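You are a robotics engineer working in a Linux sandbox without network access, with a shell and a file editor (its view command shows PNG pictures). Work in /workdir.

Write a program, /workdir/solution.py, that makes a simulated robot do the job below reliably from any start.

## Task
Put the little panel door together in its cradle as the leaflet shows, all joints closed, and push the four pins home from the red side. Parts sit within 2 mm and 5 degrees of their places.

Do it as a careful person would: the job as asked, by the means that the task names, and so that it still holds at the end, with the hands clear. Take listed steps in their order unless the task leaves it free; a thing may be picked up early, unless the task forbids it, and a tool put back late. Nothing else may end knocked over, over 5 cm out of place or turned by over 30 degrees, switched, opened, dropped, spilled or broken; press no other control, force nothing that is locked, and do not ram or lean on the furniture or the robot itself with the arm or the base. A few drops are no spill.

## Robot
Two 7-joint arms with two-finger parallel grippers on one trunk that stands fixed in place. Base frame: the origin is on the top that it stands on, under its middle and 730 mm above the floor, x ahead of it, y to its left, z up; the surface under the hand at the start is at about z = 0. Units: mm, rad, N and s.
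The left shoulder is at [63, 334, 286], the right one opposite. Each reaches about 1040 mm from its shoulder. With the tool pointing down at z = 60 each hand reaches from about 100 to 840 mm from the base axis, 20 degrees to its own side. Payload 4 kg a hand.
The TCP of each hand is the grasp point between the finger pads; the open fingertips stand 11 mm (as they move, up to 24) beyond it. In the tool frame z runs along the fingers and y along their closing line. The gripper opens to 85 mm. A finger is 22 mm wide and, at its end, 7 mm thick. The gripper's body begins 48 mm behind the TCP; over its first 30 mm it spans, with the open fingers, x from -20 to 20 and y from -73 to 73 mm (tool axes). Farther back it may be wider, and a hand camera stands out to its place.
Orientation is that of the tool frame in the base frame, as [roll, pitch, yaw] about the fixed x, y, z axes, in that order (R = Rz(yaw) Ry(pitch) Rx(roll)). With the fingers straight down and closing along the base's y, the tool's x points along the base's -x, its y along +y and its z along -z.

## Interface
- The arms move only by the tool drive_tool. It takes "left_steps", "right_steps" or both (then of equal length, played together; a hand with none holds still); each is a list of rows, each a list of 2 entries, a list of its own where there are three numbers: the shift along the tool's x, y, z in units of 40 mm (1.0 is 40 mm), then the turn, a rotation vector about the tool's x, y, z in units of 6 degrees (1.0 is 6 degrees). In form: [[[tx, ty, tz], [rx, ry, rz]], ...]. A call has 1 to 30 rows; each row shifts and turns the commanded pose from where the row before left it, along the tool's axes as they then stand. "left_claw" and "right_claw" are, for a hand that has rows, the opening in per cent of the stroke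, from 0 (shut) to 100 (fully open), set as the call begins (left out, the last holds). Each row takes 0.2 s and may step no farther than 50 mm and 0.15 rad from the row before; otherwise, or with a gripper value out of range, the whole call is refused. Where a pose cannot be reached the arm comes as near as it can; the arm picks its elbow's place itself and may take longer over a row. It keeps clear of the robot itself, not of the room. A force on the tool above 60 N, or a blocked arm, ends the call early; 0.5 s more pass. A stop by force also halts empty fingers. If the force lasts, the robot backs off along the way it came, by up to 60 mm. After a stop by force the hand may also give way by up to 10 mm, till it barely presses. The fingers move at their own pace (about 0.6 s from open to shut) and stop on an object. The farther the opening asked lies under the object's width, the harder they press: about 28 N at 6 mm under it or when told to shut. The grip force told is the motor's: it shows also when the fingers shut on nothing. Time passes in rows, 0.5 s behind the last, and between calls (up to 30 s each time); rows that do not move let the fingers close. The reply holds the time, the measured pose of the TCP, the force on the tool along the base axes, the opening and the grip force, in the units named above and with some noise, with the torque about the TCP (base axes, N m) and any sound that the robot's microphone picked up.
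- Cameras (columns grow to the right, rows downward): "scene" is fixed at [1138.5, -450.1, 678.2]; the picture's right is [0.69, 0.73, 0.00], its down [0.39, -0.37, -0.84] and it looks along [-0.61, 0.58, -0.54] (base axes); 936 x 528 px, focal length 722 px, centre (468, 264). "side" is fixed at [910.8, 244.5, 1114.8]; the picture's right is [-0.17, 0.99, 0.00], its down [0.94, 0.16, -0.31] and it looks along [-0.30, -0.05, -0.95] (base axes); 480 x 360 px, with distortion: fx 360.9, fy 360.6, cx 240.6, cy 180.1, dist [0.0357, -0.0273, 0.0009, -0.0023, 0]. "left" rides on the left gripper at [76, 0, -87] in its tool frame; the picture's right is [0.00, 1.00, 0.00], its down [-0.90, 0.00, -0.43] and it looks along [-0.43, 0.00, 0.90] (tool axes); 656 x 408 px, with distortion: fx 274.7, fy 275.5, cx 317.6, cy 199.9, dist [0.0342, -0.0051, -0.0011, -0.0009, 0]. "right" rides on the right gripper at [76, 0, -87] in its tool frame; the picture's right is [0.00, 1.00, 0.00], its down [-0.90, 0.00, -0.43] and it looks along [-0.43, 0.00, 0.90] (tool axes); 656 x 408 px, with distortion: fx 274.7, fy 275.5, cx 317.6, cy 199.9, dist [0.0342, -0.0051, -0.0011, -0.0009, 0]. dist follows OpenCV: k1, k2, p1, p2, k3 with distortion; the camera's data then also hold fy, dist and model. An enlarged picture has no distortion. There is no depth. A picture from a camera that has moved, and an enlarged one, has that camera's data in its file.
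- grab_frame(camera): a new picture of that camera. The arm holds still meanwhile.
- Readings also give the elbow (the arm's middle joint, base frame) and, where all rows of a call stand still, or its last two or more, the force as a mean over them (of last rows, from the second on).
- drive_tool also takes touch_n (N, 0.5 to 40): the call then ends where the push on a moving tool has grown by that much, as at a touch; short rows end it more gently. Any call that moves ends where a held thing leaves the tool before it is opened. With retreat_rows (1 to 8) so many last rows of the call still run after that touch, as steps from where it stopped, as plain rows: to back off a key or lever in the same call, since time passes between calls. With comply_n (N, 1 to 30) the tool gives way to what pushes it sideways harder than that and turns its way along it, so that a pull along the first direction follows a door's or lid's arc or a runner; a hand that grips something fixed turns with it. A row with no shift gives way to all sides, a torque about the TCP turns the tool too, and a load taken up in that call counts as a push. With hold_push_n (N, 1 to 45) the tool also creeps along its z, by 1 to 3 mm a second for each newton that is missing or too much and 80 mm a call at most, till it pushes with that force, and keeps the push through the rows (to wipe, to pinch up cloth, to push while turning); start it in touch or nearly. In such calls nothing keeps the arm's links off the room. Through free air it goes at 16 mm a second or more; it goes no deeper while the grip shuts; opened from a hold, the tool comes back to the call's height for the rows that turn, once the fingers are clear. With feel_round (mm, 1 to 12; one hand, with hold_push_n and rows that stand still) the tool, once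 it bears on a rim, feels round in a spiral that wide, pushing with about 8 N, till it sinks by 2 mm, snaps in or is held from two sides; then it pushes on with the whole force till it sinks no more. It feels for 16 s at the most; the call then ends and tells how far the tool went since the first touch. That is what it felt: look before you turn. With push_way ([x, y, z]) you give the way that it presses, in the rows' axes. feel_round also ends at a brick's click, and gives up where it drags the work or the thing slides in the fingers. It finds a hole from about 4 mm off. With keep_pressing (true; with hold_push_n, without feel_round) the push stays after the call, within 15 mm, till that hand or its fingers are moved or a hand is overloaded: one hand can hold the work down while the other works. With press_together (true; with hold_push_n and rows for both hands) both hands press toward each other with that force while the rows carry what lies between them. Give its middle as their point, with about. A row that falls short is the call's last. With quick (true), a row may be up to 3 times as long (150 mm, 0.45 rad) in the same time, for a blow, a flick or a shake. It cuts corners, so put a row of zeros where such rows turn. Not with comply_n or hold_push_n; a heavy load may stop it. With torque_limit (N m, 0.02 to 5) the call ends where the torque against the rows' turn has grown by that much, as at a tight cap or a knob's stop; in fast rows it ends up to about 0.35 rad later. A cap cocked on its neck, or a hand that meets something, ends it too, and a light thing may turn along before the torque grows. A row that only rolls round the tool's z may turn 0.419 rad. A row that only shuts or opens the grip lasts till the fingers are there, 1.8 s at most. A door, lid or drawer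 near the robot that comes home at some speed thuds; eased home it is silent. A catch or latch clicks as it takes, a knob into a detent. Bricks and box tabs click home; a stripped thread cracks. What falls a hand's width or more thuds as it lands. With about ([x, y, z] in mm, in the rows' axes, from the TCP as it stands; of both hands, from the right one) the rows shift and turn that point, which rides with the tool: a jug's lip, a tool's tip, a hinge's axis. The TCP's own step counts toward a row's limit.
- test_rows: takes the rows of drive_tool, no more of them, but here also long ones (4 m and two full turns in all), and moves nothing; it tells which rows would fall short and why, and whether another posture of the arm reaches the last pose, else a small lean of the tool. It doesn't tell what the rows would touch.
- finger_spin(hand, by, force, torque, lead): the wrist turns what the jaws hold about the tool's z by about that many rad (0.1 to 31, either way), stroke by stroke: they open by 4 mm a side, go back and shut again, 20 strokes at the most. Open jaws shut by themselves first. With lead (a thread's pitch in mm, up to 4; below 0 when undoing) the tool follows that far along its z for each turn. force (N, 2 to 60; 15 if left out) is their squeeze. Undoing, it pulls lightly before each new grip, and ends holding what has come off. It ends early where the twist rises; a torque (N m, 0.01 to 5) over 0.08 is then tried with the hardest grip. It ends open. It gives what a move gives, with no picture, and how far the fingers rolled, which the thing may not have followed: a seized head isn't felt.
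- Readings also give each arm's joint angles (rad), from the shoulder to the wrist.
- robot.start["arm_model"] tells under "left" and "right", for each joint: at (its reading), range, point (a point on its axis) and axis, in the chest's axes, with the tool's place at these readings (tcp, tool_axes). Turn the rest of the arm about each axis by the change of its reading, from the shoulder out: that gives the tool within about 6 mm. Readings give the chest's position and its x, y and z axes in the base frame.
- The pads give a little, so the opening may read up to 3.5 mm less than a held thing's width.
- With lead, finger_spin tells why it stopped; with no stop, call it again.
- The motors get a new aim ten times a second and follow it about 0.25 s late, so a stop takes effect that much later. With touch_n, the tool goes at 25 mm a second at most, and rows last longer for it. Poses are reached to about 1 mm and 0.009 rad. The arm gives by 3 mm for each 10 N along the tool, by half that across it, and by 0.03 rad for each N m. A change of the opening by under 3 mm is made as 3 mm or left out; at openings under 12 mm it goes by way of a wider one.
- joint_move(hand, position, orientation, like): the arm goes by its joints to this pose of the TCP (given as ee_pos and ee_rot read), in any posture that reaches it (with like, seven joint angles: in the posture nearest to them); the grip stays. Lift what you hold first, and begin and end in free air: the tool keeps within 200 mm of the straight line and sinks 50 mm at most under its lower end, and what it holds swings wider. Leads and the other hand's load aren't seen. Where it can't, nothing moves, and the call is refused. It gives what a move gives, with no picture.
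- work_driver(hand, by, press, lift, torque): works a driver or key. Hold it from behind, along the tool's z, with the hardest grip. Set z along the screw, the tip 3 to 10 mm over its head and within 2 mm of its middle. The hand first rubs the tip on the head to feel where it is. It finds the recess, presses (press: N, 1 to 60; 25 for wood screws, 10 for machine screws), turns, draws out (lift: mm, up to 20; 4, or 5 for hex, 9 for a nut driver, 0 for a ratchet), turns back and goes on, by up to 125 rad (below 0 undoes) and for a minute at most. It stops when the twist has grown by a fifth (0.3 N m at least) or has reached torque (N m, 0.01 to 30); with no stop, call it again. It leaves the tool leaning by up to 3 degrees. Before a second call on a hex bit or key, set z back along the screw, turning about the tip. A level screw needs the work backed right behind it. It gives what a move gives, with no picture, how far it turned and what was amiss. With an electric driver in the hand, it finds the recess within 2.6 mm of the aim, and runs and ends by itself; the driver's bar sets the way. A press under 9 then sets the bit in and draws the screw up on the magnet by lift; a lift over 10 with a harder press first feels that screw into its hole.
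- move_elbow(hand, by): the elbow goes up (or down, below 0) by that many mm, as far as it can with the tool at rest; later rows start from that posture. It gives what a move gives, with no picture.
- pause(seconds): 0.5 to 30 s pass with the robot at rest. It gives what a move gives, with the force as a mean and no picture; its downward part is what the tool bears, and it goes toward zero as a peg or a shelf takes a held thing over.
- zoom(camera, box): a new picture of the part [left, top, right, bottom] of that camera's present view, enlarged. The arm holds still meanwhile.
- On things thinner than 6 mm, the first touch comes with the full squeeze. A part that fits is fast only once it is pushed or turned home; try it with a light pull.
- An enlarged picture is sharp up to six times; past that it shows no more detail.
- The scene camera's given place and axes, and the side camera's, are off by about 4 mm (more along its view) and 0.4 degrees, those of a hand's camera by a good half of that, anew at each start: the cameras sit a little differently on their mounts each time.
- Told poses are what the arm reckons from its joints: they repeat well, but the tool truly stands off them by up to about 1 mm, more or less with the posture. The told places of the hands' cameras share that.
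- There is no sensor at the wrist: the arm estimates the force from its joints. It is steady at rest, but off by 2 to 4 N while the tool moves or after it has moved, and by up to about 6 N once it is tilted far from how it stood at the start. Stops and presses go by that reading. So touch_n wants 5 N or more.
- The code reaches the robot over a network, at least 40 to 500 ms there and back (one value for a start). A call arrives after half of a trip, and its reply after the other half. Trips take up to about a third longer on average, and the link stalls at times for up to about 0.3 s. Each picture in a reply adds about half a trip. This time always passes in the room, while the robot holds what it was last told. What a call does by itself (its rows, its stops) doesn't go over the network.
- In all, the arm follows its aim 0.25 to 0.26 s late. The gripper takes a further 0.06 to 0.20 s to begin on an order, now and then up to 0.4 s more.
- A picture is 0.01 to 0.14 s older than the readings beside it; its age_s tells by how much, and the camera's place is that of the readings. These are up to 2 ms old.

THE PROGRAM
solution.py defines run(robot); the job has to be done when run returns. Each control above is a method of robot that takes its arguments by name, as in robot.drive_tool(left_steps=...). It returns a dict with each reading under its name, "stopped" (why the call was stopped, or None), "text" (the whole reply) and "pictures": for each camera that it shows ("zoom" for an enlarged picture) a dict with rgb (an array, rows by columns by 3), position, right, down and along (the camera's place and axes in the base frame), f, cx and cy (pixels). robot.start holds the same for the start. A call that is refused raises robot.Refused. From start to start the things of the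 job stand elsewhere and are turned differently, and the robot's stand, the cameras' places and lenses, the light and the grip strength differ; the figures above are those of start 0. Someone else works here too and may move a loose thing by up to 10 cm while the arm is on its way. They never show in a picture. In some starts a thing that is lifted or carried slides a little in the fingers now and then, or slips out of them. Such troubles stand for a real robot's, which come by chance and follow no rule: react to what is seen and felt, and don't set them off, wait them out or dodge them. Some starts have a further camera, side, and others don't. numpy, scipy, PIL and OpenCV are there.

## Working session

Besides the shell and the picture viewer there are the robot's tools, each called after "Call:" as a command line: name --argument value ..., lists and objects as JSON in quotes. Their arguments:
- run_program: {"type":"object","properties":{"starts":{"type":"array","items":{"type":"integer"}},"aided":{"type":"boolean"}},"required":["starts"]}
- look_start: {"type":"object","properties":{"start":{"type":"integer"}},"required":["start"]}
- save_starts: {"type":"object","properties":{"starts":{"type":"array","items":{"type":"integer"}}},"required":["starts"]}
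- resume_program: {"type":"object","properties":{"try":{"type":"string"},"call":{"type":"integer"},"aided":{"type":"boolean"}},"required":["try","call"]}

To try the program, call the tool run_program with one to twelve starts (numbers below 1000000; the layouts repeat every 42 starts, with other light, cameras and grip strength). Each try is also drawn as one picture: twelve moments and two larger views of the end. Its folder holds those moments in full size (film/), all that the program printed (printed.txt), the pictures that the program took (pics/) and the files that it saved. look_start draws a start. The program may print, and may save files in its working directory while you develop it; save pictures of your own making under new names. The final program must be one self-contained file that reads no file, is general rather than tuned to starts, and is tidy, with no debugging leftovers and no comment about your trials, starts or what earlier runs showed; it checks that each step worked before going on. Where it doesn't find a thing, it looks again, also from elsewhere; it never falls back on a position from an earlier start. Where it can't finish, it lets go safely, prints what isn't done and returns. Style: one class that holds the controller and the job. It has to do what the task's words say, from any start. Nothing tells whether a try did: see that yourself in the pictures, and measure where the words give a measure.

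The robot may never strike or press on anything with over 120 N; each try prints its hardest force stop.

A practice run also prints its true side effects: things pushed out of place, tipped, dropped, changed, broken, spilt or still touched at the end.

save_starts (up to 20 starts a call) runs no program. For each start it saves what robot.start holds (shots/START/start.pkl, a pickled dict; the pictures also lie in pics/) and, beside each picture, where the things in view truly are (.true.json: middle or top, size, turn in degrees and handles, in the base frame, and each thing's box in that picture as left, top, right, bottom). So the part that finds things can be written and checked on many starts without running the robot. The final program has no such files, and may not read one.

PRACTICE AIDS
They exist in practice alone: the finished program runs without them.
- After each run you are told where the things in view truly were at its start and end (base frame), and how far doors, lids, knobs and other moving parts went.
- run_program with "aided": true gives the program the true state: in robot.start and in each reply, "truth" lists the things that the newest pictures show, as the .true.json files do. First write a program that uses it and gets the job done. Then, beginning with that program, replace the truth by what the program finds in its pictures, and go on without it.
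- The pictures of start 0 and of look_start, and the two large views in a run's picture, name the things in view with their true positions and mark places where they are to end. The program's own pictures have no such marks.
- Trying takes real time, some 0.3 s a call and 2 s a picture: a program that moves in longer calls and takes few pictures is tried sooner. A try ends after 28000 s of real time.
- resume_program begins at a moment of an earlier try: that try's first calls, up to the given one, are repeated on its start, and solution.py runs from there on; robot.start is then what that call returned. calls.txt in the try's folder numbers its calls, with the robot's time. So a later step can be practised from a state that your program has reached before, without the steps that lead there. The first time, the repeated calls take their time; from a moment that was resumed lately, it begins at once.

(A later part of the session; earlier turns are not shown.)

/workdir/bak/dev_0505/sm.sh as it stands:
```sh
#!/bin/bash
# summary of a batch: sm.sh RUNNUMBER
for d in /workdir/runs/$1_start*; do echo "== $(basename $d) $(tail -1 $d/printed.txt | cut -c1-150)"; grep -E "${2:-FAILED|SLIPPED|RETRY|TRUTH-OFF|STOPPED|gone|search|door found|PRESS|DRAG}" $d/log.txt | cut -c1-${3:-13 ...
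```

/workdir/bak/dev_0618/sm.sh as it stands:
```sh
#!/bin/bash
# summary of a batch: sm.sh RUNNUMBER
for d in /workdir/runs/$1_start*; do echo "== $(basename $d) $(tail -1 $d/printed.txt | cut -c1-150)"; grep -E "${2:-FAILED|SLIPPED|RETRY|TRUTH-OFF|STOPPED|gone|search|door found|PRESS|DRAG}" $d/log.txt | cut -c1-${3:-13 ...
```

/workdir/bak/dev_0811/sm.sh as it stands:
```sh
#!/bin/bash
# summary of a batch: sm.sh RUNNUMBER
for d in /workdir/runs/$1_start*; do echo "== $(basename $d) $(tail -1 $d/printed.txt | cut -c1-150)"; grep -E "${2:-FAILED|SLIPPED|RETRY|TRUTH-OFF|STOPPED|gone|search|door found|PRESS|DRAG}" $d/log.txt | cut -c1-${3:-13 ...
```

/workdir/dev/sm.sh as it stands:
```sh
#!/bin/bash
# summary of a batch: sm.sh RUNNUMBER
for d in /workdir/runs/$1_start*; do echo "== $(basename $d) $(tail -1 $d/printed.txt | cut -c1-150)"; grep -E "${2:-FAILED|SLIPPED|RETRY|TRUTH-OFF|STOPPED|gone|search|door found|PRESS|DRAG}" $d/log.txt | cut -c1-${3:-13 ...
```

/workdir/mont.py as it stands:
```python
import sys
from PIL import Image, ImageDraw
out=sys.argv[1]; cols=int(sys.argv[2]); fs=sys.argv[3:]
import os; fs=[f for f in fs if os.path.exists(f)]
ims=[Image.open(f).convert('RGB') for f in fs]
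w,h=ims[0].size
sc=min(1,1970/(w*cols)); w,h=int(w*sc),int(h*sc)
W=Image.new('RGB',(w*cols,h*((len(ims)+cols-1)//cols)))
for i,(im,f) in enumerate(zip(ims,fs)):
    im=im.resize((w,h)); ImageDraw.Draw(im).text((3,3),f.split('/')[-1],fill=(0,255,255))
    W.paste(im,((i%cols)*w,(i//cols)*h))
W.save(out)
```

Call:
run_program --starts '[44,47,42,43,49,50,51,52,53,54,55,56]' --aided true

```text
start 44: the program ran to its end; ended at 1286 s after 691 calls; force stops 0; side effects: none; picture: runs/032_start44/film.png
truly, at the start (base frame, mm): door cradle middle [454.0, 11.0, 32.0], turned -72.0 degrees; oak stile middle [312.0, -151.0, 27.0], turned 131.0 degrees; oak stile middle [259.0, -197.0, 27.0], turned 131.0 degrees; drawbore pin middle [192.0, -221.0, 16.0], turned 40.0 degrees; drawbore pin middle [164.0, -164.0, 16.0], turned 43.0 degrees; drawbore pin middle [161.0, -290.0, 16.0], turned -141.0 degrees; drawbore pin middle [333.0, -120.0, 16.0], turned -128.0 degrees; oak end rail middle [466.0, 345.0, 10.0], turned 28.0 degrees; oak centre rail middle [767.0, 304.0, 18.0], turned 28.0 degrees; oak end rail middle [623.0, 191.0, 18.0], turned -94.0 degrees; raised walnut panel middle [708.0, 140.0, 78.0], turned 49.0 degrees; raised walnut panel middle [690.0, 263.0, 78.0], turned 49.0 degrees; door leaflet middle [236.0, 230.0, 133.0], turned 43.0 degrees; rail and panel board middle [659.0, 236.0, 25.0], turned 49.0 degrees; stile and pin board middle [247.0, -206.0, 18.0], turned 41.0 degrees
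truly, at the end (base frame, mm): door cradle middle [454.0, 11.0, 32.0], turned -72.0 degrees; oak stile middle [454.0, 11.0, 57.0], turned 108.0 degrees; oak stile middle [454.0, 11.0, 211.0], turned -72.0 degrees; drawbore pin middle [479.0, -104.0, 205.0], turned -72.0 degrees; drawbore pin middle [478.0, -103.0, 63.0], turned -74.0 degrees; drawbore pin middle [408.0, 119.0, 205.0], turned -72.0 degrees; drawbore pin middle [407.0, 120.0, 63.0], turned -73.0 degrees; oak end rail middle [419.0, 123.0, 134.0], turned -72.0 degrees; oak centre rail middle [454.0, 11.0, 134.0], turned -72.0 degrees; oak end rail middle [489.0, -100.0, 134.0], turned 108.0 degrees; raised walnut panel middle [471.0, -44.0, 134.0], turned -72.0 degrees; raised walnut panel middle [436.0, 67.0, 134.0], turned -72.0 degrees
The door is assembled and pinned.

start 47: the program ran to its end; ended at 1406 s after 648 calls; force stops 0; side effects: none; picture: runs/032_start47/film.png
truly, at the start (base frame, mm): door cradle middle [460.0, 130.0, 32.0], turned 90.0 degrees; oak stile middle [469.0, -76.0, 27.0], turned -12.0 degrees; oak stile middle [500.0, -160.0, 27.0], turned 180.0 degrees; drawbore pin middle [547.0, -204.0, 16.0], turned 11.0 degrees; drawbore pin middle [384.0, -203.0, 16.0], turned -7.0 degrees; drawbore pin middle [662.0, -118.0, 26.0], turned 70.0 degrees; drawbore pin middle [487.0, -210.0, 17.0], turned -56.0 degrees; oak end rail middle [449.0, 651.0, 9.0], turned -29.0 degrees; oak centre rail middle [665.0, 402.0, 15.0], turned 180.0 degrees; oak end rail middle [354.0, 552.0, 18.0], turned -27.0 degrees; raised walnut panel middle [600.0, 395.0, 78.0], turned 90.0 degrees; raised walnut panel middle [505.0, 475.0, 78.0], turned 90.0 degrees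; stile and pin board middle [500.0, -175.0, 18.0], turned 90.0 degrees; orange featherboard middle [266.0, -460.0, 7.0], turned -179.0 degrees; rail and panel board middle [500.0, 435.0, 25.0], turned 90.0 degrees; new featherboard middle [266.0, -555.0, 7.0], turned 176.0 degrees
truly, at the end (base frame, mm): door cradle middle [460.0, 130.0, 32.0], turned 90.0 degrees; oak stile middle [460.0, 130.0, 57.0], turned -90.0 degrees; oak stile middle [460.0, 129.0, 211.0], turned -90.0 degrees; drawbore pin middle [471.0, 12.0, 205.0], turned -57.0 degrees; drawbore pin middle [472.0, 246.0, 63.0], turned -87.0 degrees; drawbore pin middle [472.0, 12.0, 63.0], turned 86.0 degrees; drawbore pin middle [471.0, 246.0, 205.0], turned 92.0 degrees; oak end rail middle [460.0, 246.0, 134.0], turned -90.0 degrees; oak centre rail middle [460.0, 129.0, 134.0], turned -90.0 degrees; oak end rail middle [460.0, 12.0, 134.0], turned 90.0 degrees; raised walnut panel middle [460.0, 188.0, 134.0], turned 90.0 degrees; raised walnut panel middle [460.0, 71.0, 134.0], turned 90.0 degrees; black star knob middle [365.0, -655.0, 14.0], turned -90.0 degrees; new featherboard middle [266.0, -555.0, 7.0], turned 176.0 degrees; rail and panel board middle [500.0, 435.0, 25.0], turned 90.0 degrees
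The door is assembled and pinned.

start 42: the program ran to its end; ended at 990 s after 519 calls; force stops 0; side effects: none; picture: runs/032_start42/film.png
truly, at the start (base frame, mm): door cradle middle [544.0, 364.0, 32.0], turned 180.0 degrees; oak stile middle [548.0, 66.0, 27.0], turned -180.0 degrees; oak stile middle [549.0, -4.0, 27.0], turned -180.0 degrees; drawbore pin middle [404.0, -58.0, 17.0], turned -30.0 degrees; drawbore pin middle [542.0, -129.0, 16.0], turned -69.0 degrees; drawbore pin middle [661.0, -45.0, 16.0], turned 66.0 degrees; drawbore pin middle [425.0, -134.0, 16.0], turned -28.0 degrees; oak end rail middle [416.0, 605.0, 32.0], turned -55.0 degrees; oak centre rail middle [350.0, 524.0, 10.0], turned -89.0 degrees; oak end rail middle [591.0, 518.0, 18.0], turned 95.0 degrees; raised walnut panel middle [659.0, 593.0, 78.0], turned 99.0 degrees; raised walnut panel middle [553.0, 657.0, 78.0], turned 99.0 degrees; orange featherboard middle [316.0, -310.0, 7.0], turned -179.0 degrees; black star knob middle [415.0, -505.0, 14.0], turned -90.0 degrees; door leaflet middle [257.0, 215.0, 133.0], turned 94.0 degrees; new featherboard middle [316.0, -405.0, 7.0], turned 176.0 degrees
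truly, at the end (base frame, mm): door cradle middle [544.0, 364.0, 32.0], turned 180.0 degrees; oak stile middle [544.0, 364.0, 57.0], turned 0.0 degrees; oak stile middle [544.0, 364.0, 211.0], turned 180.0 degrees; drawbore pin middle [427.0, 376.0, 63.0], turned 180.0 degrees; drawbore pin middle [661.0, 375.0, 63.0], turned -178.0 degrees; drawbore pin middle [661.0, 374.0, 205.0], turned 180.0 degrees; drawbore pin middle [428.0, 376.0, 205.0], turned -148.0 degrees; oak end rail middle [427.0, 364.0, 134.0], turned 0.0 degrees; oak centre rail middle [544.0, 364.0, 134.0], turned 0.0 degrees; oak end rail middle [661.0, 363.0, 134.0], turned 179.0 degrees; raised walnut panel middle [485.0, 364.0, 134.0], turned 180.0 degrees; raised walnut panel middle [602.0, 364.0, 134.0], turned 180.0 degrees; black star knob middle [415.0, -505.0, 14.0], turned -90.0 degrees; rail and panel board middle [554.0, 617.0, 25.0], turned 99.0 degrees
The door is assembled and pinned.

start 43: the program ran to its end; ended at 1195 s after 577 calls; force stops 0; side effects: none; picture: runs/032_start43/film.png
truly, at the start (base frame, mm): door cradle middle [586.0, 140.0, 32.0], turned -11.0 degrees; oak stile middle [603.0, -55.0, 27.0], turned 176.0 degrees; oak stile middle [559.0, -104.0, 27.0], turned 175.0 degrees; drawbore pin middle [723.0, -122.0, 26.0], turned -171.0 degrees; drawbore pin middle [408.0, -220.0, 16.0], turned -151.0 degrees; drawbore pin middle [564.0, -265.0, 7.0], turned -135.0 degrees; drawbore pin middle [498.0, -287.0, 8.0], turned -67.0 degrees; oak end rail middle [507.0, 366.0, 18.0], turned -11.0 degrees; oak centre rail middle [701.0, 353.0, 18.0], turned 176.0 degrees; oak end rail middle [663.0, 505.0, 21.0], turned 115.0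 degrees; raised walnut panel middle [661.0, 401.0, 78.0], turned 83.0 degrees; raised walnut panel middle [576.0, 493.0, 78.0], turned 83.0 degrees; door leaflet middle [262.0, 191.0, 133.0], turned 89.0 degrees; stile and pin board middle [558.0, -119.0, 18.0], turned 85.0 degrees; rail and panel board middle [566.0, 454.0, 25.0], turned 83.0 degrees; orange featherboard middle [316.0, -410.0, 7.0], turned -179.0 degrees
truly, at the end (base frame, mm): door cradle middle [586.0, 140.0, 32.0], turned -11.0 degrees; oak stile middle [587.0, 140.0, 57.0], turned -11.0 degrees; oak stile middle [587.0, 140.0, 211.0], turned 170.0 degrees; drawbore pin middle [700.0, 107.0, 63.0], turned 173.0 degrees; drawbore pin middle [469.0, 150.0, 63.0], turned -14.0 degrees; drawbore pin middle [701.0, 108.0, 205.0], turned 168.0 degrees; drawbore pin middle [470.0, 150.0, 205.0], turned -8.0 degrees; oak end rail middle [702.0, 119.0, 134.0], turned 169.0 degrees; oak centre rail middle [587.0, 140.0, 134.0], turned 170.0 degrees; oak end rail middle [472.0, 161.0, 134.0], turned -10.0 degrees; raised walnut panel middle [644.0, 129.0, 134.0], turned -10.0 degrees; raised walnut panel middle [529.0, 150.0, 134.0], turned 169.0 degrees; black star knob middle [415.0, -605.0, 14.0], turned -90.0 degrees; new featherboard middle [316.0, -505.0, 7.0], turned 176.0 degrees
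The door is assembled and pinned.

start 49: the program ran to its end; ended at 1063 s after 597 calls; force stops 0; side effects: none; picture: runs/032_start49/film.png
truly, at the start (base frame, mm): door cradle middle [596.0, 179.0, 32.0], turned -100.0 degrees; oak stile middle [601.0, -143.0, 27.0], turned 179.0 degrees; oak stile middle [550.0, -110.0, 27.0], turned 180.0 degrees; drawbore pin middle [692.0, -181.0, 16.0], turned 6.0 degrees; drawbore pin middle [505.0, -256.0, 26.0], turned 16.0 degrees; drawbore pin middle [688.0, -226.0, 16.0], turned 80.0 degrees; drawbore pin middle [617.0, -257.0, 26.0], turned 77.0 degrees; oak end rail middle [363.0, 391.0, 52.0], turned 96.0 degrees; oak centre rail middle [560.0, 624.0, 15.0], turned -92.0 degrees; oak end rail middle [405.0, 555.0, 18.0], turned 7.0 degrees; raised walnut panel middle [647.0, 447.0, 78.0], turned 88.0 degrees; raised walnut panel middle [555.0, 531.0, 78.0], turned 88.0 degrees; orange featherboard middle [316.0, -410.0, 7.0], turned -179.0 degrees; stile and pin board middle [550.0, -125.0, 18.0], turned 90.0 degrees; new featherboard middle [316.0, -505.0, 7.0], turned 176.0 degrees; door leaflet middle [252.0, 209.0, 133.0], turned 93.0 degrees
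truly, at the end (base frame, mm): door cradle middle [596.0, 179.0, 32.0], turned -100.0 degrees; oak stile middle [596.0, 178.0, 57.0], turned 80.0 degrees; oak stile middle [596.0, 179.0, 211.0], turned -100.0 degrees; drawbore pin middle [607.0, 296.0, 205.0], turned -101.0 degrees; drawbore pin middle [606.0, 295.0, 63.0], turned -100.0 degrees; drawbore pin middle [564.0, 66.0, 205.0], turned -87.0 degrees; drawbore pin middle [564.0, 65.0, 63.0], turned -100.0 degrees; oak end rail middle [575.0, 63.0, 134.0], turned 79.0 degrees; oak centre rail middle [596.0, 178.0, 134.0], turned 79.0 degrees; oak end rail middle [617.0, 293.0, 134.0], turned -101.0 degrees; raised walnut panel middle [586.0, 120.0, 134.0], turned -101.0 degrees; raised walnut panel middle [606.0, 235.0, 134.0], turned -100.0 degrees; black star knob middle [415.0, -605.0, 14.0], turned -90.0 degrees; new featherboard middle [316.0, -505.0, 7.0], turned 176.0 degrees; rail and panel board middle [549.0, 492.0, 25.0], turned 88.0 degrees
The door is assembled and pinned.

start 50: the program crashed; ended at 1454 s after 1100 calls; force stops 0; side effects: door stile0 is still touched; picture: runs/032_start50/film.png
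truly, at the start (base frame, mm): door cradle middle [523.0, 98.0, 32.0], turned -81.0 degrees; oak stile middle [287.0, -17.0, 27.0], turned -46.0 degrees; oak stile middle [311.0, -113.0, 27.0], turned 135.0 degrees; drawbore pin middle [370.0, -216.0, 16.0], turned -121.0 degrees; drawbore pin middle [106.0, -89.0, 12.0], turned -144.0 degrees; drawbore pin middle [392.0, -131.0, 16.0], turned 128.0 degrees; drawbore pin middle [323.0, -302.0, 16.0], turned -39.0 degrees; oak end rail middle [848.0, 346.0, 18.0], turned 168.0 degrees; oak centre rail middle [699.0, 219.0, 18.0], turned -71.0 degrees; oak end rail middle [611.0, 360.0, 18.0], turned 126.0 degrees; raised walnut panel middle [799.0, 200.0, 78.0], turned 51.0 degrees; raised walnut panel middle [777.0, 322.0, 78.0], turned 51.0 degrees; door leaflet middle [326.0, 319.0, 133.0], turned 48.0 degrees; stile and pin board middle [301.0, -124.0, 18.0], turned 45.0 degrees; rail and panel board middle [747.0, 295.0, 25.0], turned 51.0 degrees
truly, at the end (base frame, mm): door cradle middle [547.0, 39.0, 32.0], turned -81.0 degrees; oak stile middle [536.0, 108.0, 66.0], turned 99.0 degrees; oak stile middle [311.0, -113.0, 27.0], turned 135.0 degrees; drawbore pin middle [370.0, -216.0, 16.0], turned -121.0 degrees; drawbore pin middle [106.0, -89.0, 12.0], turned -144.0 degrees; drawbore pin middle [392.0, -131.0, 16.0], turned 128.0 degrees; drawbore pin middle [323.0, -302.0, 16.0], turned -39.0 degrees; oak end rail middle [848.0, 346.0, 18.0], turned 168.0 degrees; oak centre rail middle [699.0, 219.0, 18.0], turned -71.0 degrees; oak end rail middle [611.0, 360.0, 18.0], turned 126.0 degrees; raised walnut panel middle [799.0, 200.0, 78.0], turned 51.0 degrees; raised walnut panel middle [777.0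, 322.0, 78.0], turned 51.0 degrees; rail and panel board middle [747.0, 295.0, 25.0], turned 51.0 degrees; door leaflet middle [326.0, 319.0, 133.0], turned 48.0 degrees; stile and pin board middle [301.0, -124.0, 18.0], turned 45.0 degrees
too many calls

start 51: the program ran to its end; ended at 1008 s after 566 calls; force stops 0; side effects: none; picture: runs/032_start51/film.png
truly, at the start (base frame, mm): door cradle middle [536.0, 144.0, 32.0], turned 2.0 degrees; oak stile middle [550.0, -40.0, 27.0], turned 180.0 degrees; oak stile middle [550.0, -110.0, 27.0], turned 180.0 degrees; drawbore pin middle [385.0, -228.0, 26.0], turned 156.0 degrees; drawbore pin middle [450.0, -76.0, 16.0], turned 60.0 degrees; drawbore pin middle [414.0, -264.0, 11.0], turned -145.0 degrees; drawbore pin middle [550.0, 9.0, 26.0], turned 9.0 degrees; oak end rail middle [555.0, 555.0, 18.0], turned -53.0 degrees; oak centre rail middle [694.0, 413.0, 90.0], turned 99.0 degrees; oak end rail middle [630.0, 361.0, 18.0], turned -158.0 degrees; raised walnut panel middle [672.0, 402.0, 78.0], turned 97.0 degrees; raised walnut panel middle [569.0, 470.0, 78.0], turned 97.0 degrees; door leaflet middle [271.0, 215.0, 133.0], turned 90.0 degrees; stile and pin board middle [550.0, -125.0, 18.0], turned 90.0 degrees; rail and panel board middle [569.0, 430.0, 25.0], turned 97.0 degrees; orange featherboard middle [316.0, -410.0, 7.0], turned -179.0 degrees
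truly, at the end (base frame, mm): door cradle middle [536.0, 144.0, 32.0], turned 2.0 degrees; oak stile middle [537.0, 144.0, 57.0], turned 2.0 degrees; oak stile middle [537.0, 144.0, 211.0], turned -178.0 degrees; drawbore pin middle [654.0, 137.0, 63.0], turned -177.0 degrees; drawbore pin middle [655.0, 137.0, 205.0], turned 2.0 degrees; drawbore pin middle [421.0, 129.0, 205.0], turned -179.0 degrees; drawbore pin middle [420.0, 129.0, 63.0], turned 180.0 degrees; oak end rail middle [420.0, 140.0, 134.0], turned 2.0 degrees; oak centre rail middle [537.0, 144.0, 134.0], turned 2.0 degrees; oak end rail middle [654.0, 148.0, 134.0], turned -178.0 degrees; raised walnut panel middle [596.0, 146.0, 134.0], turned -178.0 degrees; raised walnut panel middle [479.0, 142.0, 134.0], turned -178.0 degrees; black star knob middle [415.0, -605.0, 14.0], turned -90.0 degrees; new featherboard middle [316.0, -505.0, 7.0], turned 176.0 degrees
The door is assembled and pinned.

start 52: the program crashed; ended at 78 s after 29 calls; force stops 0; side effects: none; picture: runs/032_start52/film.png
truly, at the start (base frame, mm): door cradle middle [535.0, 181.0, 32.0], turned 48.0 degrees; oak stile middle [554.0, -40.0, 27.0], turned 178.0 degrees; oak stile middle [552.0, -110.0, 27.0], turned 178.0 degrees; drawbore pin middle [560.0, -250.0, 17.0], turned 9.0 degrees; drawbore pin middle [411.0, -155.0, 16.0], turned -148.0 degrees; drawbore pin middle [674.0, -75.0, 17.0], turned 105.0 degrees; drawbore pin middle [588.0, -166.0, 16.0], turned 87.0 degrees; oak end rail middle [712.0, 491.0, 18.0], turned -175.0 degrees; oak centre rail middle [556.0, 399.0, 18.0], turned -64.0 degrees; oak end rail middle [431.0, 537.0, 18.0], turned 175.0 degrees; raised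 walnut panel middle [666.0, 439.0, 78.0], turned 86.0 degrees; raised walnut panel middle [578.0, 526.0, 78.0], turned 86.0 degrees; stile and pin board middle [552.0, -125.0, 18.0], turned 88.0 degrees; rail and panel board middle [570.0, 487.0, 25.0], turned 86.0 degrees; door leaflet middle [261.0, 235.0, 133.0], turned 92.0 degrees; orange featherboard middle [316.0, -410.0, 7.0], turned -179.0 degrees
truly, at the end (base frame, mm): door cradle middle [535.0, 181.0, 32.0], turned 48.0 degrees; oak stile middle [554.0, -40.0, 27.0], turned 178.0 degrees; oak stile middle [552.0, -110.0, 27.0], turned 178.0 degrees; drawbore pin middle [560.0, -250.0, 17.0], turned 9.0 degrees; drawbore pin middle [411.0, -155.0, 16.0], turned -148.0 degrees; drawbore pin middle [674.0, -75.0, 17.0], turned 105.0 degrees; drawbore pin middle [588.0, -166.0, 16.0], turned 87.0 degrees; oak end rail middle [712.0, 491.0, 18.0], turned -175.0 degrees; oak centre rail middle [556.0, 399.0, 18.0], turned -64.0 degrees; oak end rail middle [431.0, 537.0, 18.0], turned 175.0 degrees; raised walnut panel middle [666.0, 439.0, 78.0], turned 86.0 degrees; raised walnut panel middle [578.0, 526.0, 78.0], turned 86.0 degrees; black star knob middle [415.0, -605.0, 14.0], turned -90.0 degrees; new featherboard middle [316.0, -505.0, 7.0], turned 176.0 degrees
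Stopped: cannot find the leaflet. Not done: bottom stile, centre rail, first end rail, second end rail, first panel, second panel, top stile, first lower pin, second lower pin, first upper pin, second upper pin
Traceback (most recent call last):
  File "solution.py", line 2594, in run
    job.look("left", job.cradle.T[:3, 3] + 120 * Z, 200, 400); log("END", job.reading["time"], truths(job)); job.park("left"); spy(job, "end")
                     ^^^^^^^^^^^^
AttributeError: 'NoneType' object has no attribute 'T'

start 53: the program ran to its end; ended at 1224 s after 638 calls; force stops 0; side effects: none; picture: runs/032_start53/film.png
truly, at the start (base frame, mm): door cradle middle [536.0, 232.0, 32.0], turned -173.0 degrees; oak stile middle [559.0, -62.0, 27.0], turned 177.0 degrees; oak stile middle [556.0, -132.0, 27.0], turned 177.0 degrees; drawbore pin middle [529.0, -14.0, 26.0], turned -2.0 degrees; drawbore pin middle [454.0, -11.0, 26.0], turned 151.0 degrees; drawbore pin middle [727.0, -111.0, 7.0], turned 7.0 degrees; drawbore pin middle [336.0, -59.0, 7.0], turned 162.0 degrees; oak end rail middle [398.0, 501.0, 18.0], turned -176.0 degrees; oak centre rail middle [609.0, 552.0, 18.0], turned 159.0 degrees; oak end rail middle [539.0, 592.0, 80.0], turned -156.0 degrees; raised walnut panel middle [641.0, 438.0, 78.0], turned 89.0 degrees; raised walnut panel middle [548.0, 519.0, 78.0], turned 89.0 degrees; door leaflet middle [263.0, 177.0, 133.0], turned 90.0 degrees; rail and panel board middle [542.0, 479.0, 25.0], turned 89.0 degrees; stile and pin board middle [555.0, -147.0, 18.0], turned 87.0 degrees
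truly, at the end (base frame, mm): door cradle middle [536.0, 232.0, 32.0], turned -173.0 degrees; oak stile middle [536.0, 232.0, 57.0], turned 7.0 degrees; oak stile middle [537.0, 232.0, 211.0], turned 7.0 degrees; drawbore pin middle [652.0, 257.0, 63.0], turned 2.0 degrees; drawbore pin middle [419.0, 230.0, 63.0], turned -171.0 degrees; drawbore pin middle [419.0, 229.0, 205.0], turned 11.0 degrees; drawbore pin middle [651.0, 257.0, 205.0], turned -71.0 degrees; oak end rail middle [421.0, 219.0, 134.0], turned 7.0 degrees; oak centre rail middle [536.0, 232.0, 134.0], turned 6.0 degrees; oak end rail middle [653.0, 245.0, 134.0], turned -173.0 degrees; raised walnut panel middle [478.0, 225.0, 134.0], turned -174.0 degrees; raised walnut panel middle [594.0, 239.0, 134.0], turned -174.0 degrees; black star knob middle [415.0, -605.0, 14.0], turned -90.0 degrees; new featherboard middle [316.0, -505.0, 7.0], turned 176.0 degrees; rail and panel board middle [542.0, 479.0, 25.0], turned 89.0 degrees
The door is assembled and pinned.

start 54: the program ran to its end; ended at 974 s after 566 calls; force stops 0; side effects: none; picture: runs/032_start54/film.png
truly, at the start (base frame, mm): door cradle middle [462.0, 2.0, 32.0], turned 52.0 degrees; oak stile middle [281.0, -153.0, 27.0], turned 140.0 degrees; oak stile middle [236.0, -206.0, 27.0], turned 140.0 degrees; drawbore pin middle [270.0, -100.0, 16.0], turned 75.0 degrees; drawbore pin middle [208.0, -340.0, 16.0], turned 16.0 degrees; drawbore pin middle [197.0, -18.0, 26.0], turned 166.0 degrees; drawbore pin middle [239.0, -75.0, 16.0], turned 174.0 degrees; oak end rail middle [637.0, 201.0, 18.0], turned 145.0 degrees; oak centre rail middle [705.0, 321.0, 18.0], turned -51.0 degrees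; oak end rail middle [549.0, 321.0, 15.0], turned -47.0 degrees; raised walnut panel middle [740.0, 137.0, 78.0], turned 43.0 degrees; raised walnut panel middle [733.0, 261.0, 78.0], turned 43.0 degrees; door leaflet middle [294.0, 270.0, 133.0], turned 47.0 degrees; rail and panel board middle [700.0, 238.0, 25.0], turned 43.0 degrees; stile and pin board middle [227.0, -218.0, 18.0], turned 50.0 degrees
truly, at the end (base frame, mm): door cradle middle [507.0, -70.0, 32.0], turned 51.0 degrees; oak stile middle [506.0, -70.0, 57.0], turned 51.0 degrees; oak stile middle [506.0, -70.0, 211.0], turned 51.0 degrees; drawbore pin middle [442.0, -169.0, 205.0], turned 50.0 degrees; drawbore pin middle [588.0, 15.0, 205.0], turned 52.0 degrees; drawbore pin middle [588.0, 14.0, 63.0], turned -178.0 degrees; drawbore pin middle [442.0, -169.0, 63.0], turned 51.0 degrees; oak end rail middle [433.0, -162.0, 134.0], turned 51.0 degrees; oak centre rail middle [506.0, -70.0, 134.0], turned 51.0 degrees; oak end rail middle [579.0, 21.0, 134.0], turned -128.0 degrees; raised walnut panel middle [469.0, -117.0, 134.0], turned -129.0 degrees; raised walnut panel middle [542.0, -25.0, 134.0], turned 51.0 degrees
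The door is assembled and pinned.

start 55: the program ran to its end; ended at 1344 s after 708 calls; force stops 0; side effects: none; picture: runs/032_start55/film.png
truly, at the start (base frame, mm): door cradle middle [583.0, 179.0, 32.0], turned 111.0 degrees; oak stile middle [563.0, -49.0, 27.0], turned -178.0 degrees; oak stile middle [566.0, -119.0, 27.0], turned -178.0 degrees; drawbore pin middle [435.0, -193.0, 16.0], turned 2.0 degrees; drawbore pin middle [677.0, -236.0, 16.0], turned 92.0 degrees; drawbore pin middle [483.0, -188.0, 16.0], turned 105.0 degrees; drawbore pin middle [408.0, -226.0, 26.0], turned 29.0 degrees; oak end rail middle [547.0, 453.0, 27.0], turned 82.0 degrees; oak centre rail middle [430.0, 427.0, 33.0], turned 57.0 degrees; oak end rail middle [332.0, 548.0, 10.0], turned 86.0 degrees; raised walnut panel middle [662.0, 473.0, 78.0], turned 95.0 degrees; raised walnut panel middle [559.0, 543.0, 78.0], turned 95.0 degrees; door leaflet middle [254.0, 221.0, 133.0], turned 85.0 degrees; stile and pin board middle [566.0, -134.0, 18.0], turned 92.0 degrees; orange featherboard middle [316.0, -410.0, 7.0], turned -179.0 degrees
truly, at the end (base frame, mm): door cradle middle [583.0, 179.0, 32.0], turned 111.0 degrees; oak stile middle [583.0, 178.0, 57.0], turned -69.0 degrees; oak stile middle [583.0, 178.0, 211.0], turned -69.0 degrees; drawbore pin middle [635.0, 73.0, 63.0], turned 108.0 degrees; drawbore pin middle [635.0, 72.0, 205.0], turned -71.0 degrees; drawbore pin middle [553.0, 292.0, 205.0], turned -109.0 degrees; drawbore pin middle [553.0, 292.0, 63.0], turned 111.0 degrees; oak end rail middle [542.0, 288.0, 134.0], turned -69.0 degrees; oak centre rail middle [583.0, 178.0, 134.0], turned 110.0 degrees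; oak end rail middle [624.0, 68.0, 134.0], turned 111.0 degrees; raised walnut panel middle [563.0, 232.0, 134.0], turned 110.0 degrees; raised walnut panel middle [604.0, 122.0, 134.0], turned 110.0 degrees; black star knob middle [415.0, -605.0, 14.0], turned -90.0 degrees; new featherboard middle [316.0, -505.0, 7.0], turned 176.0 degrees; rail and panel board middle [558.0, 503.0, 25.0], turned 95.0 degrees
The door is assembled and pinned.

start 56: the program ran to its end; ended at 1212 s after 609 calls; force stops 0; side effects: none; picture: runs/032_start56/film.png
truly, at the start (base frame, mm): door cradle middle [510.0, 280.0, 32.0], turned 90.0 degrees; oak stile middle [602.0, 107.0, 9.0], turned 178.0 degrees; oak stile middle [568.0, -21.0, 27.0], turned 178.0 degrees; drawbore pin middle [643.0, -63.0, 16.0], turned -88.0 degrees; drawbore pin middle [438.0, -151.0, 16.0], turned 115.0 degrees; drawbore pin middle [632.0, -144.0, 16.0], turned 82.0 degrees; drawbore pin middle [717.0, 18.0, 16.0], turned -105.0 degrees; oak end rail middle [713.0, 577.0, 18.0], turned -156.0 degrees; oak centre rail middle [426.0, 552.0, 32.0], turned -40.0 degrees; oak end rail middle [349.0, 641.0, 14.0], turned 105.0 degrees; raised walnut panel middle [655.0, 621.0, 78.0], turned 99.0 degrees; raised walnut panel middle [549.0, 686.0, 78.0], turned 99.0 degrees; stile and pin board middle [567.0, -36.0, 18.0], turned 88.0 degrees; door leaflet middle [260.0, 246.0, 133.0], turned 91.0 degrees; rail and panel board middle [550.0, 646.0, 25.0], turned 99.0 degrees
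truly, at the end (base frame, mm): door cradle middle [510.0, 280.0, 32.0], turned 90.0 degrees; oak stile middle [510.0, 280.0, 57.0], turned -90.0 degrees; oak stile middle [510.0, 280.0, 211.0], turned -90.0 degrees; drawbore pin middle [521.0, 163.0, 63.0], turned 90.0 degrees; drawbore pin middle [521.0, 163.0, 205.0], turned 88.0 degrees; drawbore pin middle [521.0, 397.0, 205.0], turned 89.0 degrees; drawbore pin middle [521.0, 397.0, 63.0], turned 91.0 degrees; oak end rail middle [510.0, 397.0, 134.0], turned -90.0 degrees; oak centre rail middle [510.0, 280.0, 134.0], turned -90.0 degrees; oak end rail middle [510.0, 163.0, 134.0], turned 90.0 degrees; raised walnut panel middle [510.0, 339.0, 134.0], turned 90.0 degrees; raised walnut panel middle [510.0, 222.0, 134.0], turned 90.0 degrees; black star knob middle [415.0, -505.0, 14.0], turned -90.0 degrees; rail and panel board middle [550.0, 646.0, 25.0], turned 99.0 degrees
The door is assembled and pinned.
```

```bash
cd /workdir && dev/sm.sh 032 "FAILED|SLIPPED|RETRY|TRUTH-OFF|STOPPED|gone|search|door found|board found|PRESS|DRAG|wide" 140 16
```

```text
== 032_start42 The door is assembled and pinned.
280   wide 0.65 0.65 [0.9 0.2 -0.5][0.2 -1.0 0.0]
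407 STOPPED drive_tool stopped in row 3 (left hand): the held thing left the tool; the commanded pose is now the measured one
407 FAILED pin
407 SLIPPED pin [425.6 -134.5 31.1] 0.00
408 TRUTH-OFF drawbore pin [500.0 -219.0 8.0] -54.00 90 114.96
409 search right [425.6 -134.5 0.0] Counter({'pin': 1})
== 032_start43 The door is assembled and pinned.
52 TRUTH-OFF oak stile [559.0 -104.0 27.0] 175.00 180 10.38
207 STOPPED drive_tool stopped in row 7 (left hand): the held thing left the tool; the commanded pose is now the measured one
207 FAILED end rail
207 SLIPPED end rail [662.5 504.8 73.5] 4.00
208 TRUTH-OFF oak end rail [665.0 506.0 21.0] 115.00 92 52.61
209 search left [662.5 504.8 0.0] Counter({'rail': 1})
546 PRESS second upper pin left 3.39 [inf inf 0.9 inf 0.0 0.0 0.1 0.0 0.5 0.0 3.4 1.0] [0.6 0.6 -0.5]
556 TRUTH-OFF drawbore pin [702.0 113.0 205.0] 171.00 91 9.93
== 032_start44 The door is assembled and pinned.
98 RETRY bottom stile
133   wide 0.60 0.61 [-0.0 0.2 -0.0][0.2 0.1 0.5]
136   wide 0.65 0.65 [-0.0 0.0 -0.0][0.0 -0.0 0.2]
168 FAILED end rail
168 FAILED end rail
168 FAILED end rail
240 FAILED end rail
326 FAILED panel
326 search left [707.5 139.9 0.0] Counter({'panel': 1})
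327 TRUTH-OFF raised walnut panel [708.0 140.0 78.0] 49.00 0 286.89
365   wide 0.57 0.59 [-0.5 -0.5 -3.1][-0.9 0.2 -0.2]
462   wide 0.66 0.65 [0.6 0.1 0.3][-0.5 -1.3 0.1]
570 TRUTH-OFF drawbore pin [213.0 -232.0 17.0] 44.00 90 24.37
571 TRUTH-OFF drawbore pin [241.0 -247.0 17.0] 53.00 90 56.13
572 TRUTH-OFF drawbore pin [254.0 -248.0 17.0] 54.00 90 271.17
572 FAILED pin
== 032_start47 The door is assembled and pinned.
246 search left [664.5 403.8 0.0] Counter({'rail': 1})
247 TRUTH-OFF oak centre rail [665.0 402.0 15.0] 180.00 90 283.72
270 DRAG centre rail [664.1 403.9 25.7] [-0.0 -90.0 0.0] 0.00 -9.40
276 TRUTH-OFF oak centre rail [669.0 302.0 16.0] 179.00 85 102.02
278 TRUTH-OFF oak centre rail [670.0 303.0 14.0] 179.00 90 101.10
278 search left [664.1 313.9 0.0] Counter({'rail': 1})
616 PRESS second upper pin left 1.34 [inf inf inf inf inf inf 2.0 inf 0.5 0.1 3.4 1.0] [-0.3 -0.8 -0.5]
623 TRUTH-OFF oak stile [452.0 129.0 211.0] -90.00 177 8.19
623 TRUTH-OFF drawbore pin [464.0 12.0 205.0] -102.00 89 7.90
623 TRUTH-OFF drawbore pin [463.0 246.0 205.0] 88.00 89 8.84
== 032_start49 The door is assembled and pinned.
96 RETRY bottom stile
395   wide 0.66 0.78 [-17.2 2.9 -4.1][3.5 19.6 -0.0]
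395 FAILED pin
406 TRUTH-OFF drawbore pin [405.0 -105.0 17.0] 179.00 90 19.94
414 FAILED pin
414 search right [406.5 -85.1 0.0] Counter({'pin': 1})
525 STOPPED joint_move stopped (right hand): the held thing left the tool; the commanded pose is now the measured one
525 FAILED pin
525 SLIPPED pin [526.7 -94.3 71.8] 0.00
526 TRUTH-OFF drawbore pin [520.0 -95.0 17.0] 72.00 90 55.18
527 search right [526.7 -94.3 0.0] Counter({'pin': 1})
== 032_start50 too many calls
55 TRUTH-OFF door cradle [547.0 39.0 32.0] -81.00 0 65.47
103 RETRY bottom stile
117 RETRY bottom stile
131 RETRY bottom stile
145 RETRY bottom stile
154 RETRY bottom stile
168 RETRY bottom stile
171 FAILED stile
211 RETRY bottom stile
225 RETRY bottom stile
239 RETRY bottom stile
253 RETRY bottom stile
267 RETRY bottom stile
281 RETRY bottom stile
284 FAILED stile
327 RETRY bottom stile
== 032_start51 The door is assembled and pinned.
124   wide 0.64 0.51 [-0.1 5.4 -6.1][-1.4 -0.3 0.1]
135   wide 0.64 0.58 [-0.3 1.7 -2.6][-1.2 -0.2 -0.1]
316 TRUTH-OFF drawbore pin [571.0 -66.0 19.0] 141.00 78 77.10
316 STOPPED joint_move stopped (left hand): the held thing left the tool; the commanded pose is now the measured one
316 FAILED stile
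316 SLIPPED stile [542.5 77.6 277.3] 0.00
317 TRUTH-OFF oak stile [539.0 34.0 9.0] -180.00 90 119.21
317 TRUTH-OFF drawbore pin [685.0 -83.0 17.0] -9.00 90 161.72
318 TRUTH-OFF drawbore pin [700.0 -85.0 17.0] 170.00 90 175.33
318 search left [542.5 77.6 0.0] Counter({'stile': 1})
330 gone pin [551.9 8.3 26.4]
== 032_start52 AttributeError: 'NoneType' object has no attribute 'T'
== 032_start53 The door is assembled and pinned.
387 STOPPED joint_move stopped (left hand): the held thing left the tool; the commanded pose is now the measured one
387 FAILED pin
387 SLIPPED pin [496.5 439.6 163.2] 0.00
388 TRUTH-OFF drawbore pin [491.0 508.0 17.0] 173.00 90 161.49
389 search left [496.5 439.6 0.0] Counter({'pin': 1})
450 STOPPED joint_move stopped (right hand): the held thing left the tool; the commanded pose is now the measured one
450 FAILED pin
450 SLIPPED pin [662.7 -67.9 72.2] 0.00
451 TRUTH-OFF drawbore pin [681.0 -78.0 17.0] 15.00 90 59.04
452 search right [662.7 -67.9 0.0] Counter({'pin': 1})
474 TRUTH-OFF drawbore pin [610.0 -66.0 17.0] -99.00 90 72.65
477 FAILED pin
477 search right [682.0 -75.8 0.0] Counter({'pin': 1})
587 TRUTH-OFF drawbore pin [651.0 259.0 204.0] -92.00 92 8.05
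593 PRESS first upper pin left 3.92 [0.4 0.4 0.0 0.0 0.0 0.0 0.1 0.0 0.5 0.0 3.3 1.0] [0.6 -0.8 -0.0]
601 TRUTH-OFF oak stile [538.0 224.0 211.0] 6.00 178 7.85
== 032_start54 The door is assembled and pinned.
66 TRUTH-OFF door cradle [508.0 -71.0 32.0] 51.00 0 87.24
100 door found [[  0.63  -0.77   0.   507.47]
100 FAILED stile
423 PRESS second lower pin right 0.80 [inf inf inf inf 0.8 1.1 0.3 3.8 0.8 inf inf inf] [-0.2 0.5 -0.8]
== 032_start55 The door is assembled and pinned.
384 STOPPED joint_move stopped (left hand): the held thing left the tool; the commanded pose is now the measured one
384 FAILED pin
384 SLIPPED pin [632.9 521.5 141.4] 4.80
385 TRUTH-OFF drawbore pin [604.0 556.0 17.0] 47.00 90 132.26
386 search left [632.9 521.5 0.0] Counter({'pin': 1})
434 STOPPED joint_move stopped (left hand): the held thing left the tool; the commanded pose is now the measured one
434 FAILED pin
434 SLIPPED pin [670.5 376.4 176.2] 0.00
435 TRUTH-OFF drawbore pin [602.0 383.0 16.0] -139.00 90 113.24
436 search left [670.5 376.4 0.0] Counter({'pin': 1})
500 STOPPED joint_move stopped (right hand): the held thing left the tool; the commanded pose is now the measured one
500 FAILED pin
500 SLIPPED pin [654.0 -196.0 93.3] 0.00
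501 TRUTH-OFF drawbore pin [421.0 -439.0 7.0] -84.00 90 259.35
502 search right [654.0 -196.0 0.0] Counter({'pin': 1})
514 search right [565.4 -101.5 -0.3] Counter({'pin': 1})
== 032_start56 The door is assembled and pinned.
588 PRESS first upper pin right 0.86 [inf inf inf inf inf inf inf inf 0.5 0.0 3.5 1.0] [-0.3 1.0 -0.0]
596 TRUTH-OFF drawbore pin [514.0 163.0 205.0] 92.00 90 7.86
```

```bash
cd /workdir && cat runs/032_start52/log.txt | cut -c1-200; head -70 runs/032_start50/log.txt | cut -c1-220
```

```text
9 cradle left 0.72 13.31
9 leaflet left 0.60 2.84
9 rail board left 0.65 7.59
14 leaflet right 0.32 0.97
14 stile board right 0.76 7.74
21 leaflet left 0.58 2.99
28 leaflet right None -inf
9 cradle left 0.80 12.85
9 leaflet left 0.72 7.30
9 rail board left 0.68 8.85
14 stile board right 0.82 10.02
20 calibrated right (0.83 0.47) [1.5 0.9 0.9]
32   board [-0.0 -0.0 -0.0][-0.0 0.0 0.0] (0.80 1224.80)
32   board [-1.4 -0.7 -0.1][0.0 0.0 0.1] (0.67 296.51)
32 found stile [288.1 -16.1 26.1] 0.85 945.50 0.66
32 identify stile [288.1 -16.1 26.1] [-0.0 -0.0 1.0] 1.84 6
32 found stile [311.6 -112.4 26.4] 0.89 568.71 0.70
32 identify stile [311.6 -112.4 26.4] [-0.0 -0.0 -1.0] 1.84 6
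32 found pin [371.3 -215.6 15.4] 0.78 107.60 0.69
32 found pin [323.4 -301.5 14.8] 0.78 105.85 0.65
32 found pin [392.2 -130.5 15.5] 0.76 110.52 0.64
32 found pin [104.1 -88.8 8.1] 0.73 67.75 0.55
39 calibrated left (0.86 0.53) [1.5 0.5 -1.8]
51   board [0.0 0.0 0.0][0.0 0.0 0.0] (0.67 6.91)
51   board [-0.0 0.0 -0.0][0.0 0.0 -0.0] (0.70 1946.79)
51 panel 0.78 555.78 0.93
51 panel 0.78 579.41 0.95
51 found panel [776.8 323.3 76.6] 0.78 555.78 0.93
51 found panel [799.3 201.2 76.7] 0.78 579.41 0.95
51 found end rail [611.2 361.4 17.3] 0.89 436.62 0.58
51 identify centre rail [611.2 361.4 17.3] [0.8 0.6 -0.0] 0.00 0
53 identify end rail [611.1 361.1 16.6] [0.8 0.6 0.0] 0.57 1
55 TRUTH-OFF door cradle [547.0 39.0 32.0] -81.00 0 65.47
56 identify end rail [610.9 361.5 17.8] [0.8 0.6 -0.0] 1.41 2
56 found end rail [848.3 347.0 17.6] 0.81 424.85 0.63
56 identify centre rail [848.3 347.0 17.6] [0.2 1.0 0.0] 0.00 0
60 identify end rail [848.5 347.3 17.2] [0.2 1.0 0.0] 0.49 1
60 identify end rail [848.5 347.3 17.2] [0.2 1.0 0.0] 0.49 1
64 identify end rail [848.3 347.2 17.1] [0.2 1.0 0.0] 0.92 2
64 identify end rail [848.3 347.2 17.1] [0.2 1.0 0.0] 0.92 2
67 identify end rail [848.3 347.2 17.0] [0.2 1.0 0.0] 0.92 3
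67 identify end rail [848.3 347.2 17.0] [0.2 1.0 0.0] 0.92 3
67 found centre rail [699.3 220.3 17.5] 0.81 521.51 0.70
67 identify centre rail [699.3 220.3 17.5] [-0.9 -0.3 -0.0] 0.00 0
70 identify centre rail [700.0 219.1 16.2] [-0.9 -0.3 -0.0] 0.92 1
74 identify centre rail [699.2 220.2 17.7] [-0.9 -0.3 0.0] 2.45 2
74 CHECKPOINT survey 168.60
74 PLAN bottom stile ((left bottom stile [1.8 0.0 2.8] 18 [0.0 0.0 -1.0] [-0.0 0.0 -1.0])) 0.80 168.60
78 hover stile [-0.9 0.4 0.5][-0.0 -0.0 0.1] 0.93 219.59 0.27
80     advance True 0.84 [0.8 0.2 1.0] 41.30
81 hover stile [0.6 0.2 0.5][-0.1 -0.1 -0.0] 0.95 217.08 0.16
85     advance True 1.33 [0.3 0.1 0.1] 41.30
86 closed [0.6 -0.9 -0.7][0.1 -0.0 -0.3] 17.90 [0.1 0.0 1.0]
91   door [14.2 3.3 0.0][-0.0 0.0 0.5] (0.64 172.11) False
91   scene [11.1 -6.9 12.1][-0.3 -0.3 0.2] 0.48 402.27
91   part [0.3 1.1 0.1][-0.0 0.1 -0.2] ((0.84 196.29))
91   room 1.38
92     advance True 1.24 [-0.5 0.4 0.8] 17.90
94   door [0.1 -0.1 -0.2][0.0 -0.1 0.0] (0.65 146.53) False
94   scene [4.7 -10.4 6.0][-0.4 0.3 0.1] 0.50 309.48
94   part [0.0 0.2 0.3][-0.4 -0.1 0.0] ((0.86 192.74))
98     advance True 1.78 [1.3 -1.9 3.6] 17.90
99     advance True 5.05 [-1.3 -0.8 13.5] 17.90
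101     advance False 18.19 [0.0 0.5 3.8] 17.90
103   door [0.2 -0.2 0.1][0.0 -0.0 0.0] (0.61 165.82) False
103   scene [2.7 -10.1 3.0][-0.1 0.0 -0.1] 0.50 335.65
103   part [0.3 1.1 -0.4][3.5 0.8 -0.1] ((0.87 193.38))
103   misfit -7 19.18
103 RETRY bottom stile
106     advance True 1.06 [-0.1 0.0 -0.3] 17.90
108   door [-0.3 0.8 0.2][-0.0 -0.0 -0.0] (0.68 155.48) False
108   scene [7.1 -9.3 8.3][0.2 0.1 -0.1] 0.49 309.21
108   part [0.4 -0.3 0.1][0.4 0.1 0.1] ((0.85 194.13))
112     advance True 0.98 [1.2 -1.4 2.7] 17.90
113     advance True 4.75 [0.7 -0.5 11.9] 17.90
115     advance False 17.74 [2.0 0.0 1.5] 17.90
117   door [-0.1 0.2 -0.1][-0.0 -0.1 0.1] (0.66 162.07) False
```

```bash
cd /workdir/runs && ls 032_start50 | grep -E "_09[0-9]|_103" ; python3 ../dev/mont.py /tmp/m.png 2 032_start50/o_091_own.jpg 032_start50/o_094_own.jpg 032_start50/s_103_bottom_stile.jpg 032_start50/o_103_own.jpg; ls 032_start52/pics
```

```text
o_091_own.jpg
o_094_own.jpg
o_1031_own.jpg
o_103_own.jpg
s_103_bottom_stile.jpg
sight_091.pkl
sight_094.pkl
sight_103.pkl
sight_1031.pkl
000_left.json
000_left.png
000_right.json
000_right.png
000_scene.json
000_scene.png
000_side.json
000_side.png
006_zoom.json
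006_zoom.png
009_zoom.json
009_zoom.png
011_zoom.json
011_zoom.png
015_zoom.json
015_zoom.png
018_zoom.json
018_zoom.png
022_zoom.json
022_zoom.png
025_zoom.json
025_zoom.png
027_zoom.json
027_zoom.png
031_zoom.json
031_zoom.png
034_zoom.json
034_zoom.png
037_zoom.json
037_zoom.png
python3.13: can't open file '/workdir/runs/../dev/mont.py': [Errno 2] No such file or directory
```

View /tmp/m.png

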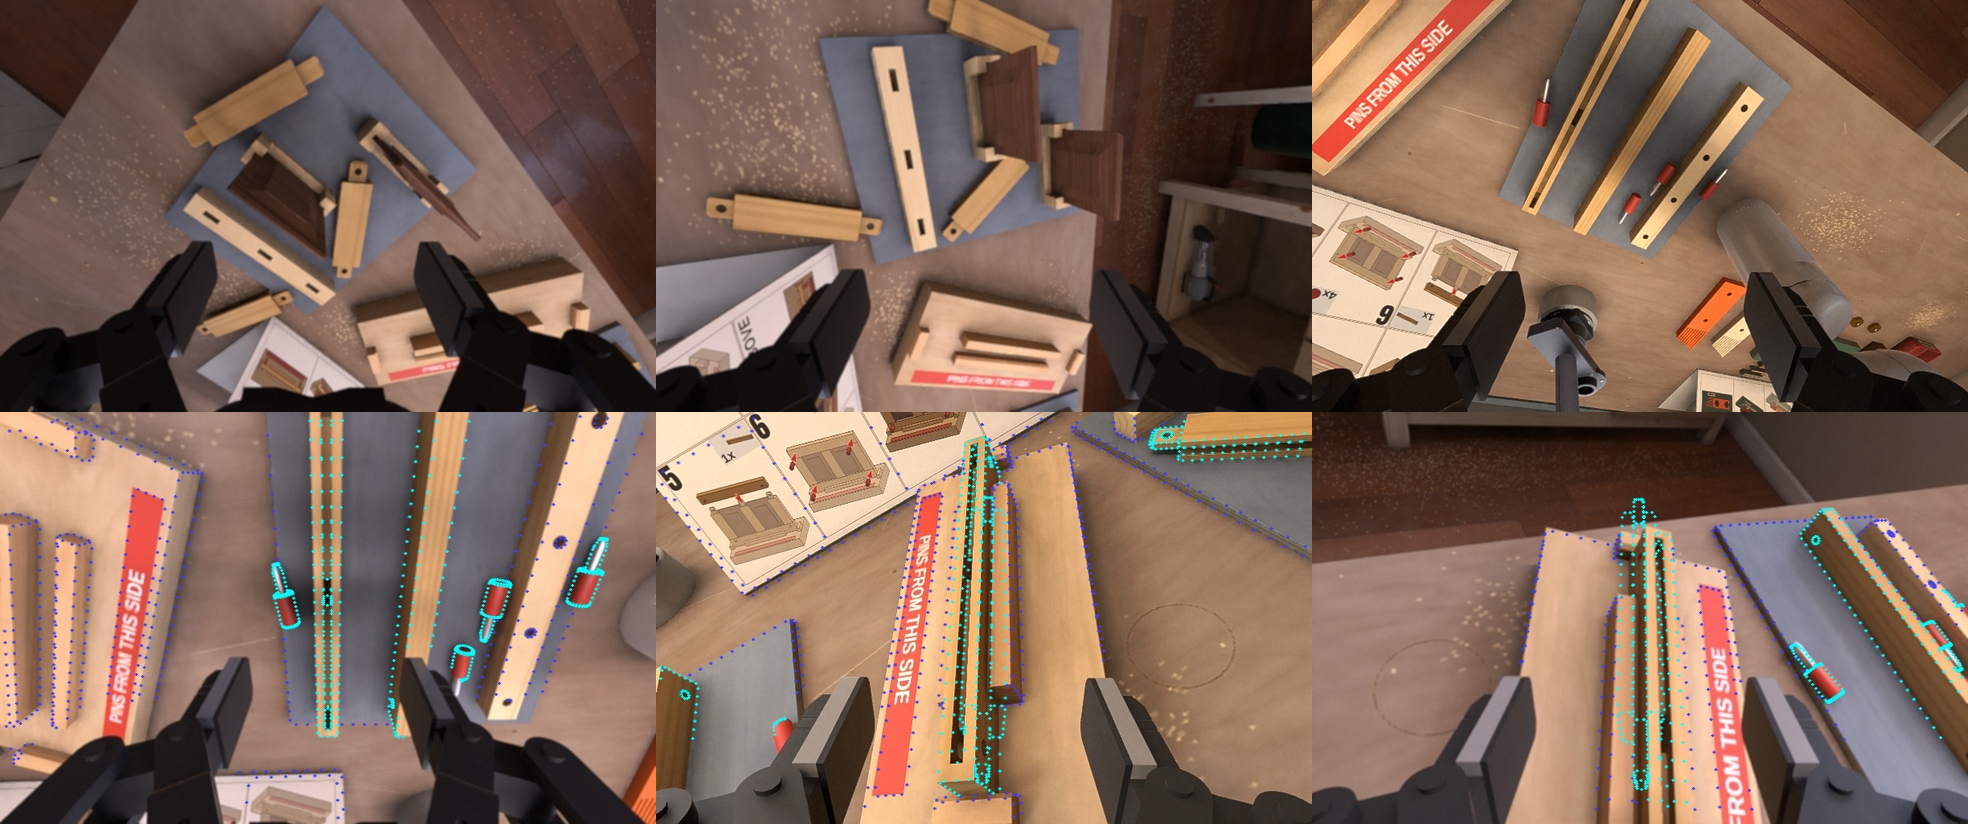

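```bash
cd /workdir && find . -name "mont.py" | head; cd runs; python3 $(find /workdir -name mont.py | head -1) /tmp/m.png 2 032_start50/o_091_own.jpg 032_start50/o_094_own.jpg 032_start50/s_103_bottom_stile.jpg 032_start50/o_103_own.jpg; python3 $(find /workdir -name mont.py | head -1) /tmp/m2.png 3 032_start52/pics/0{06,09,11,22,25,27}_zoom.png
```

```text
./mont.py
```

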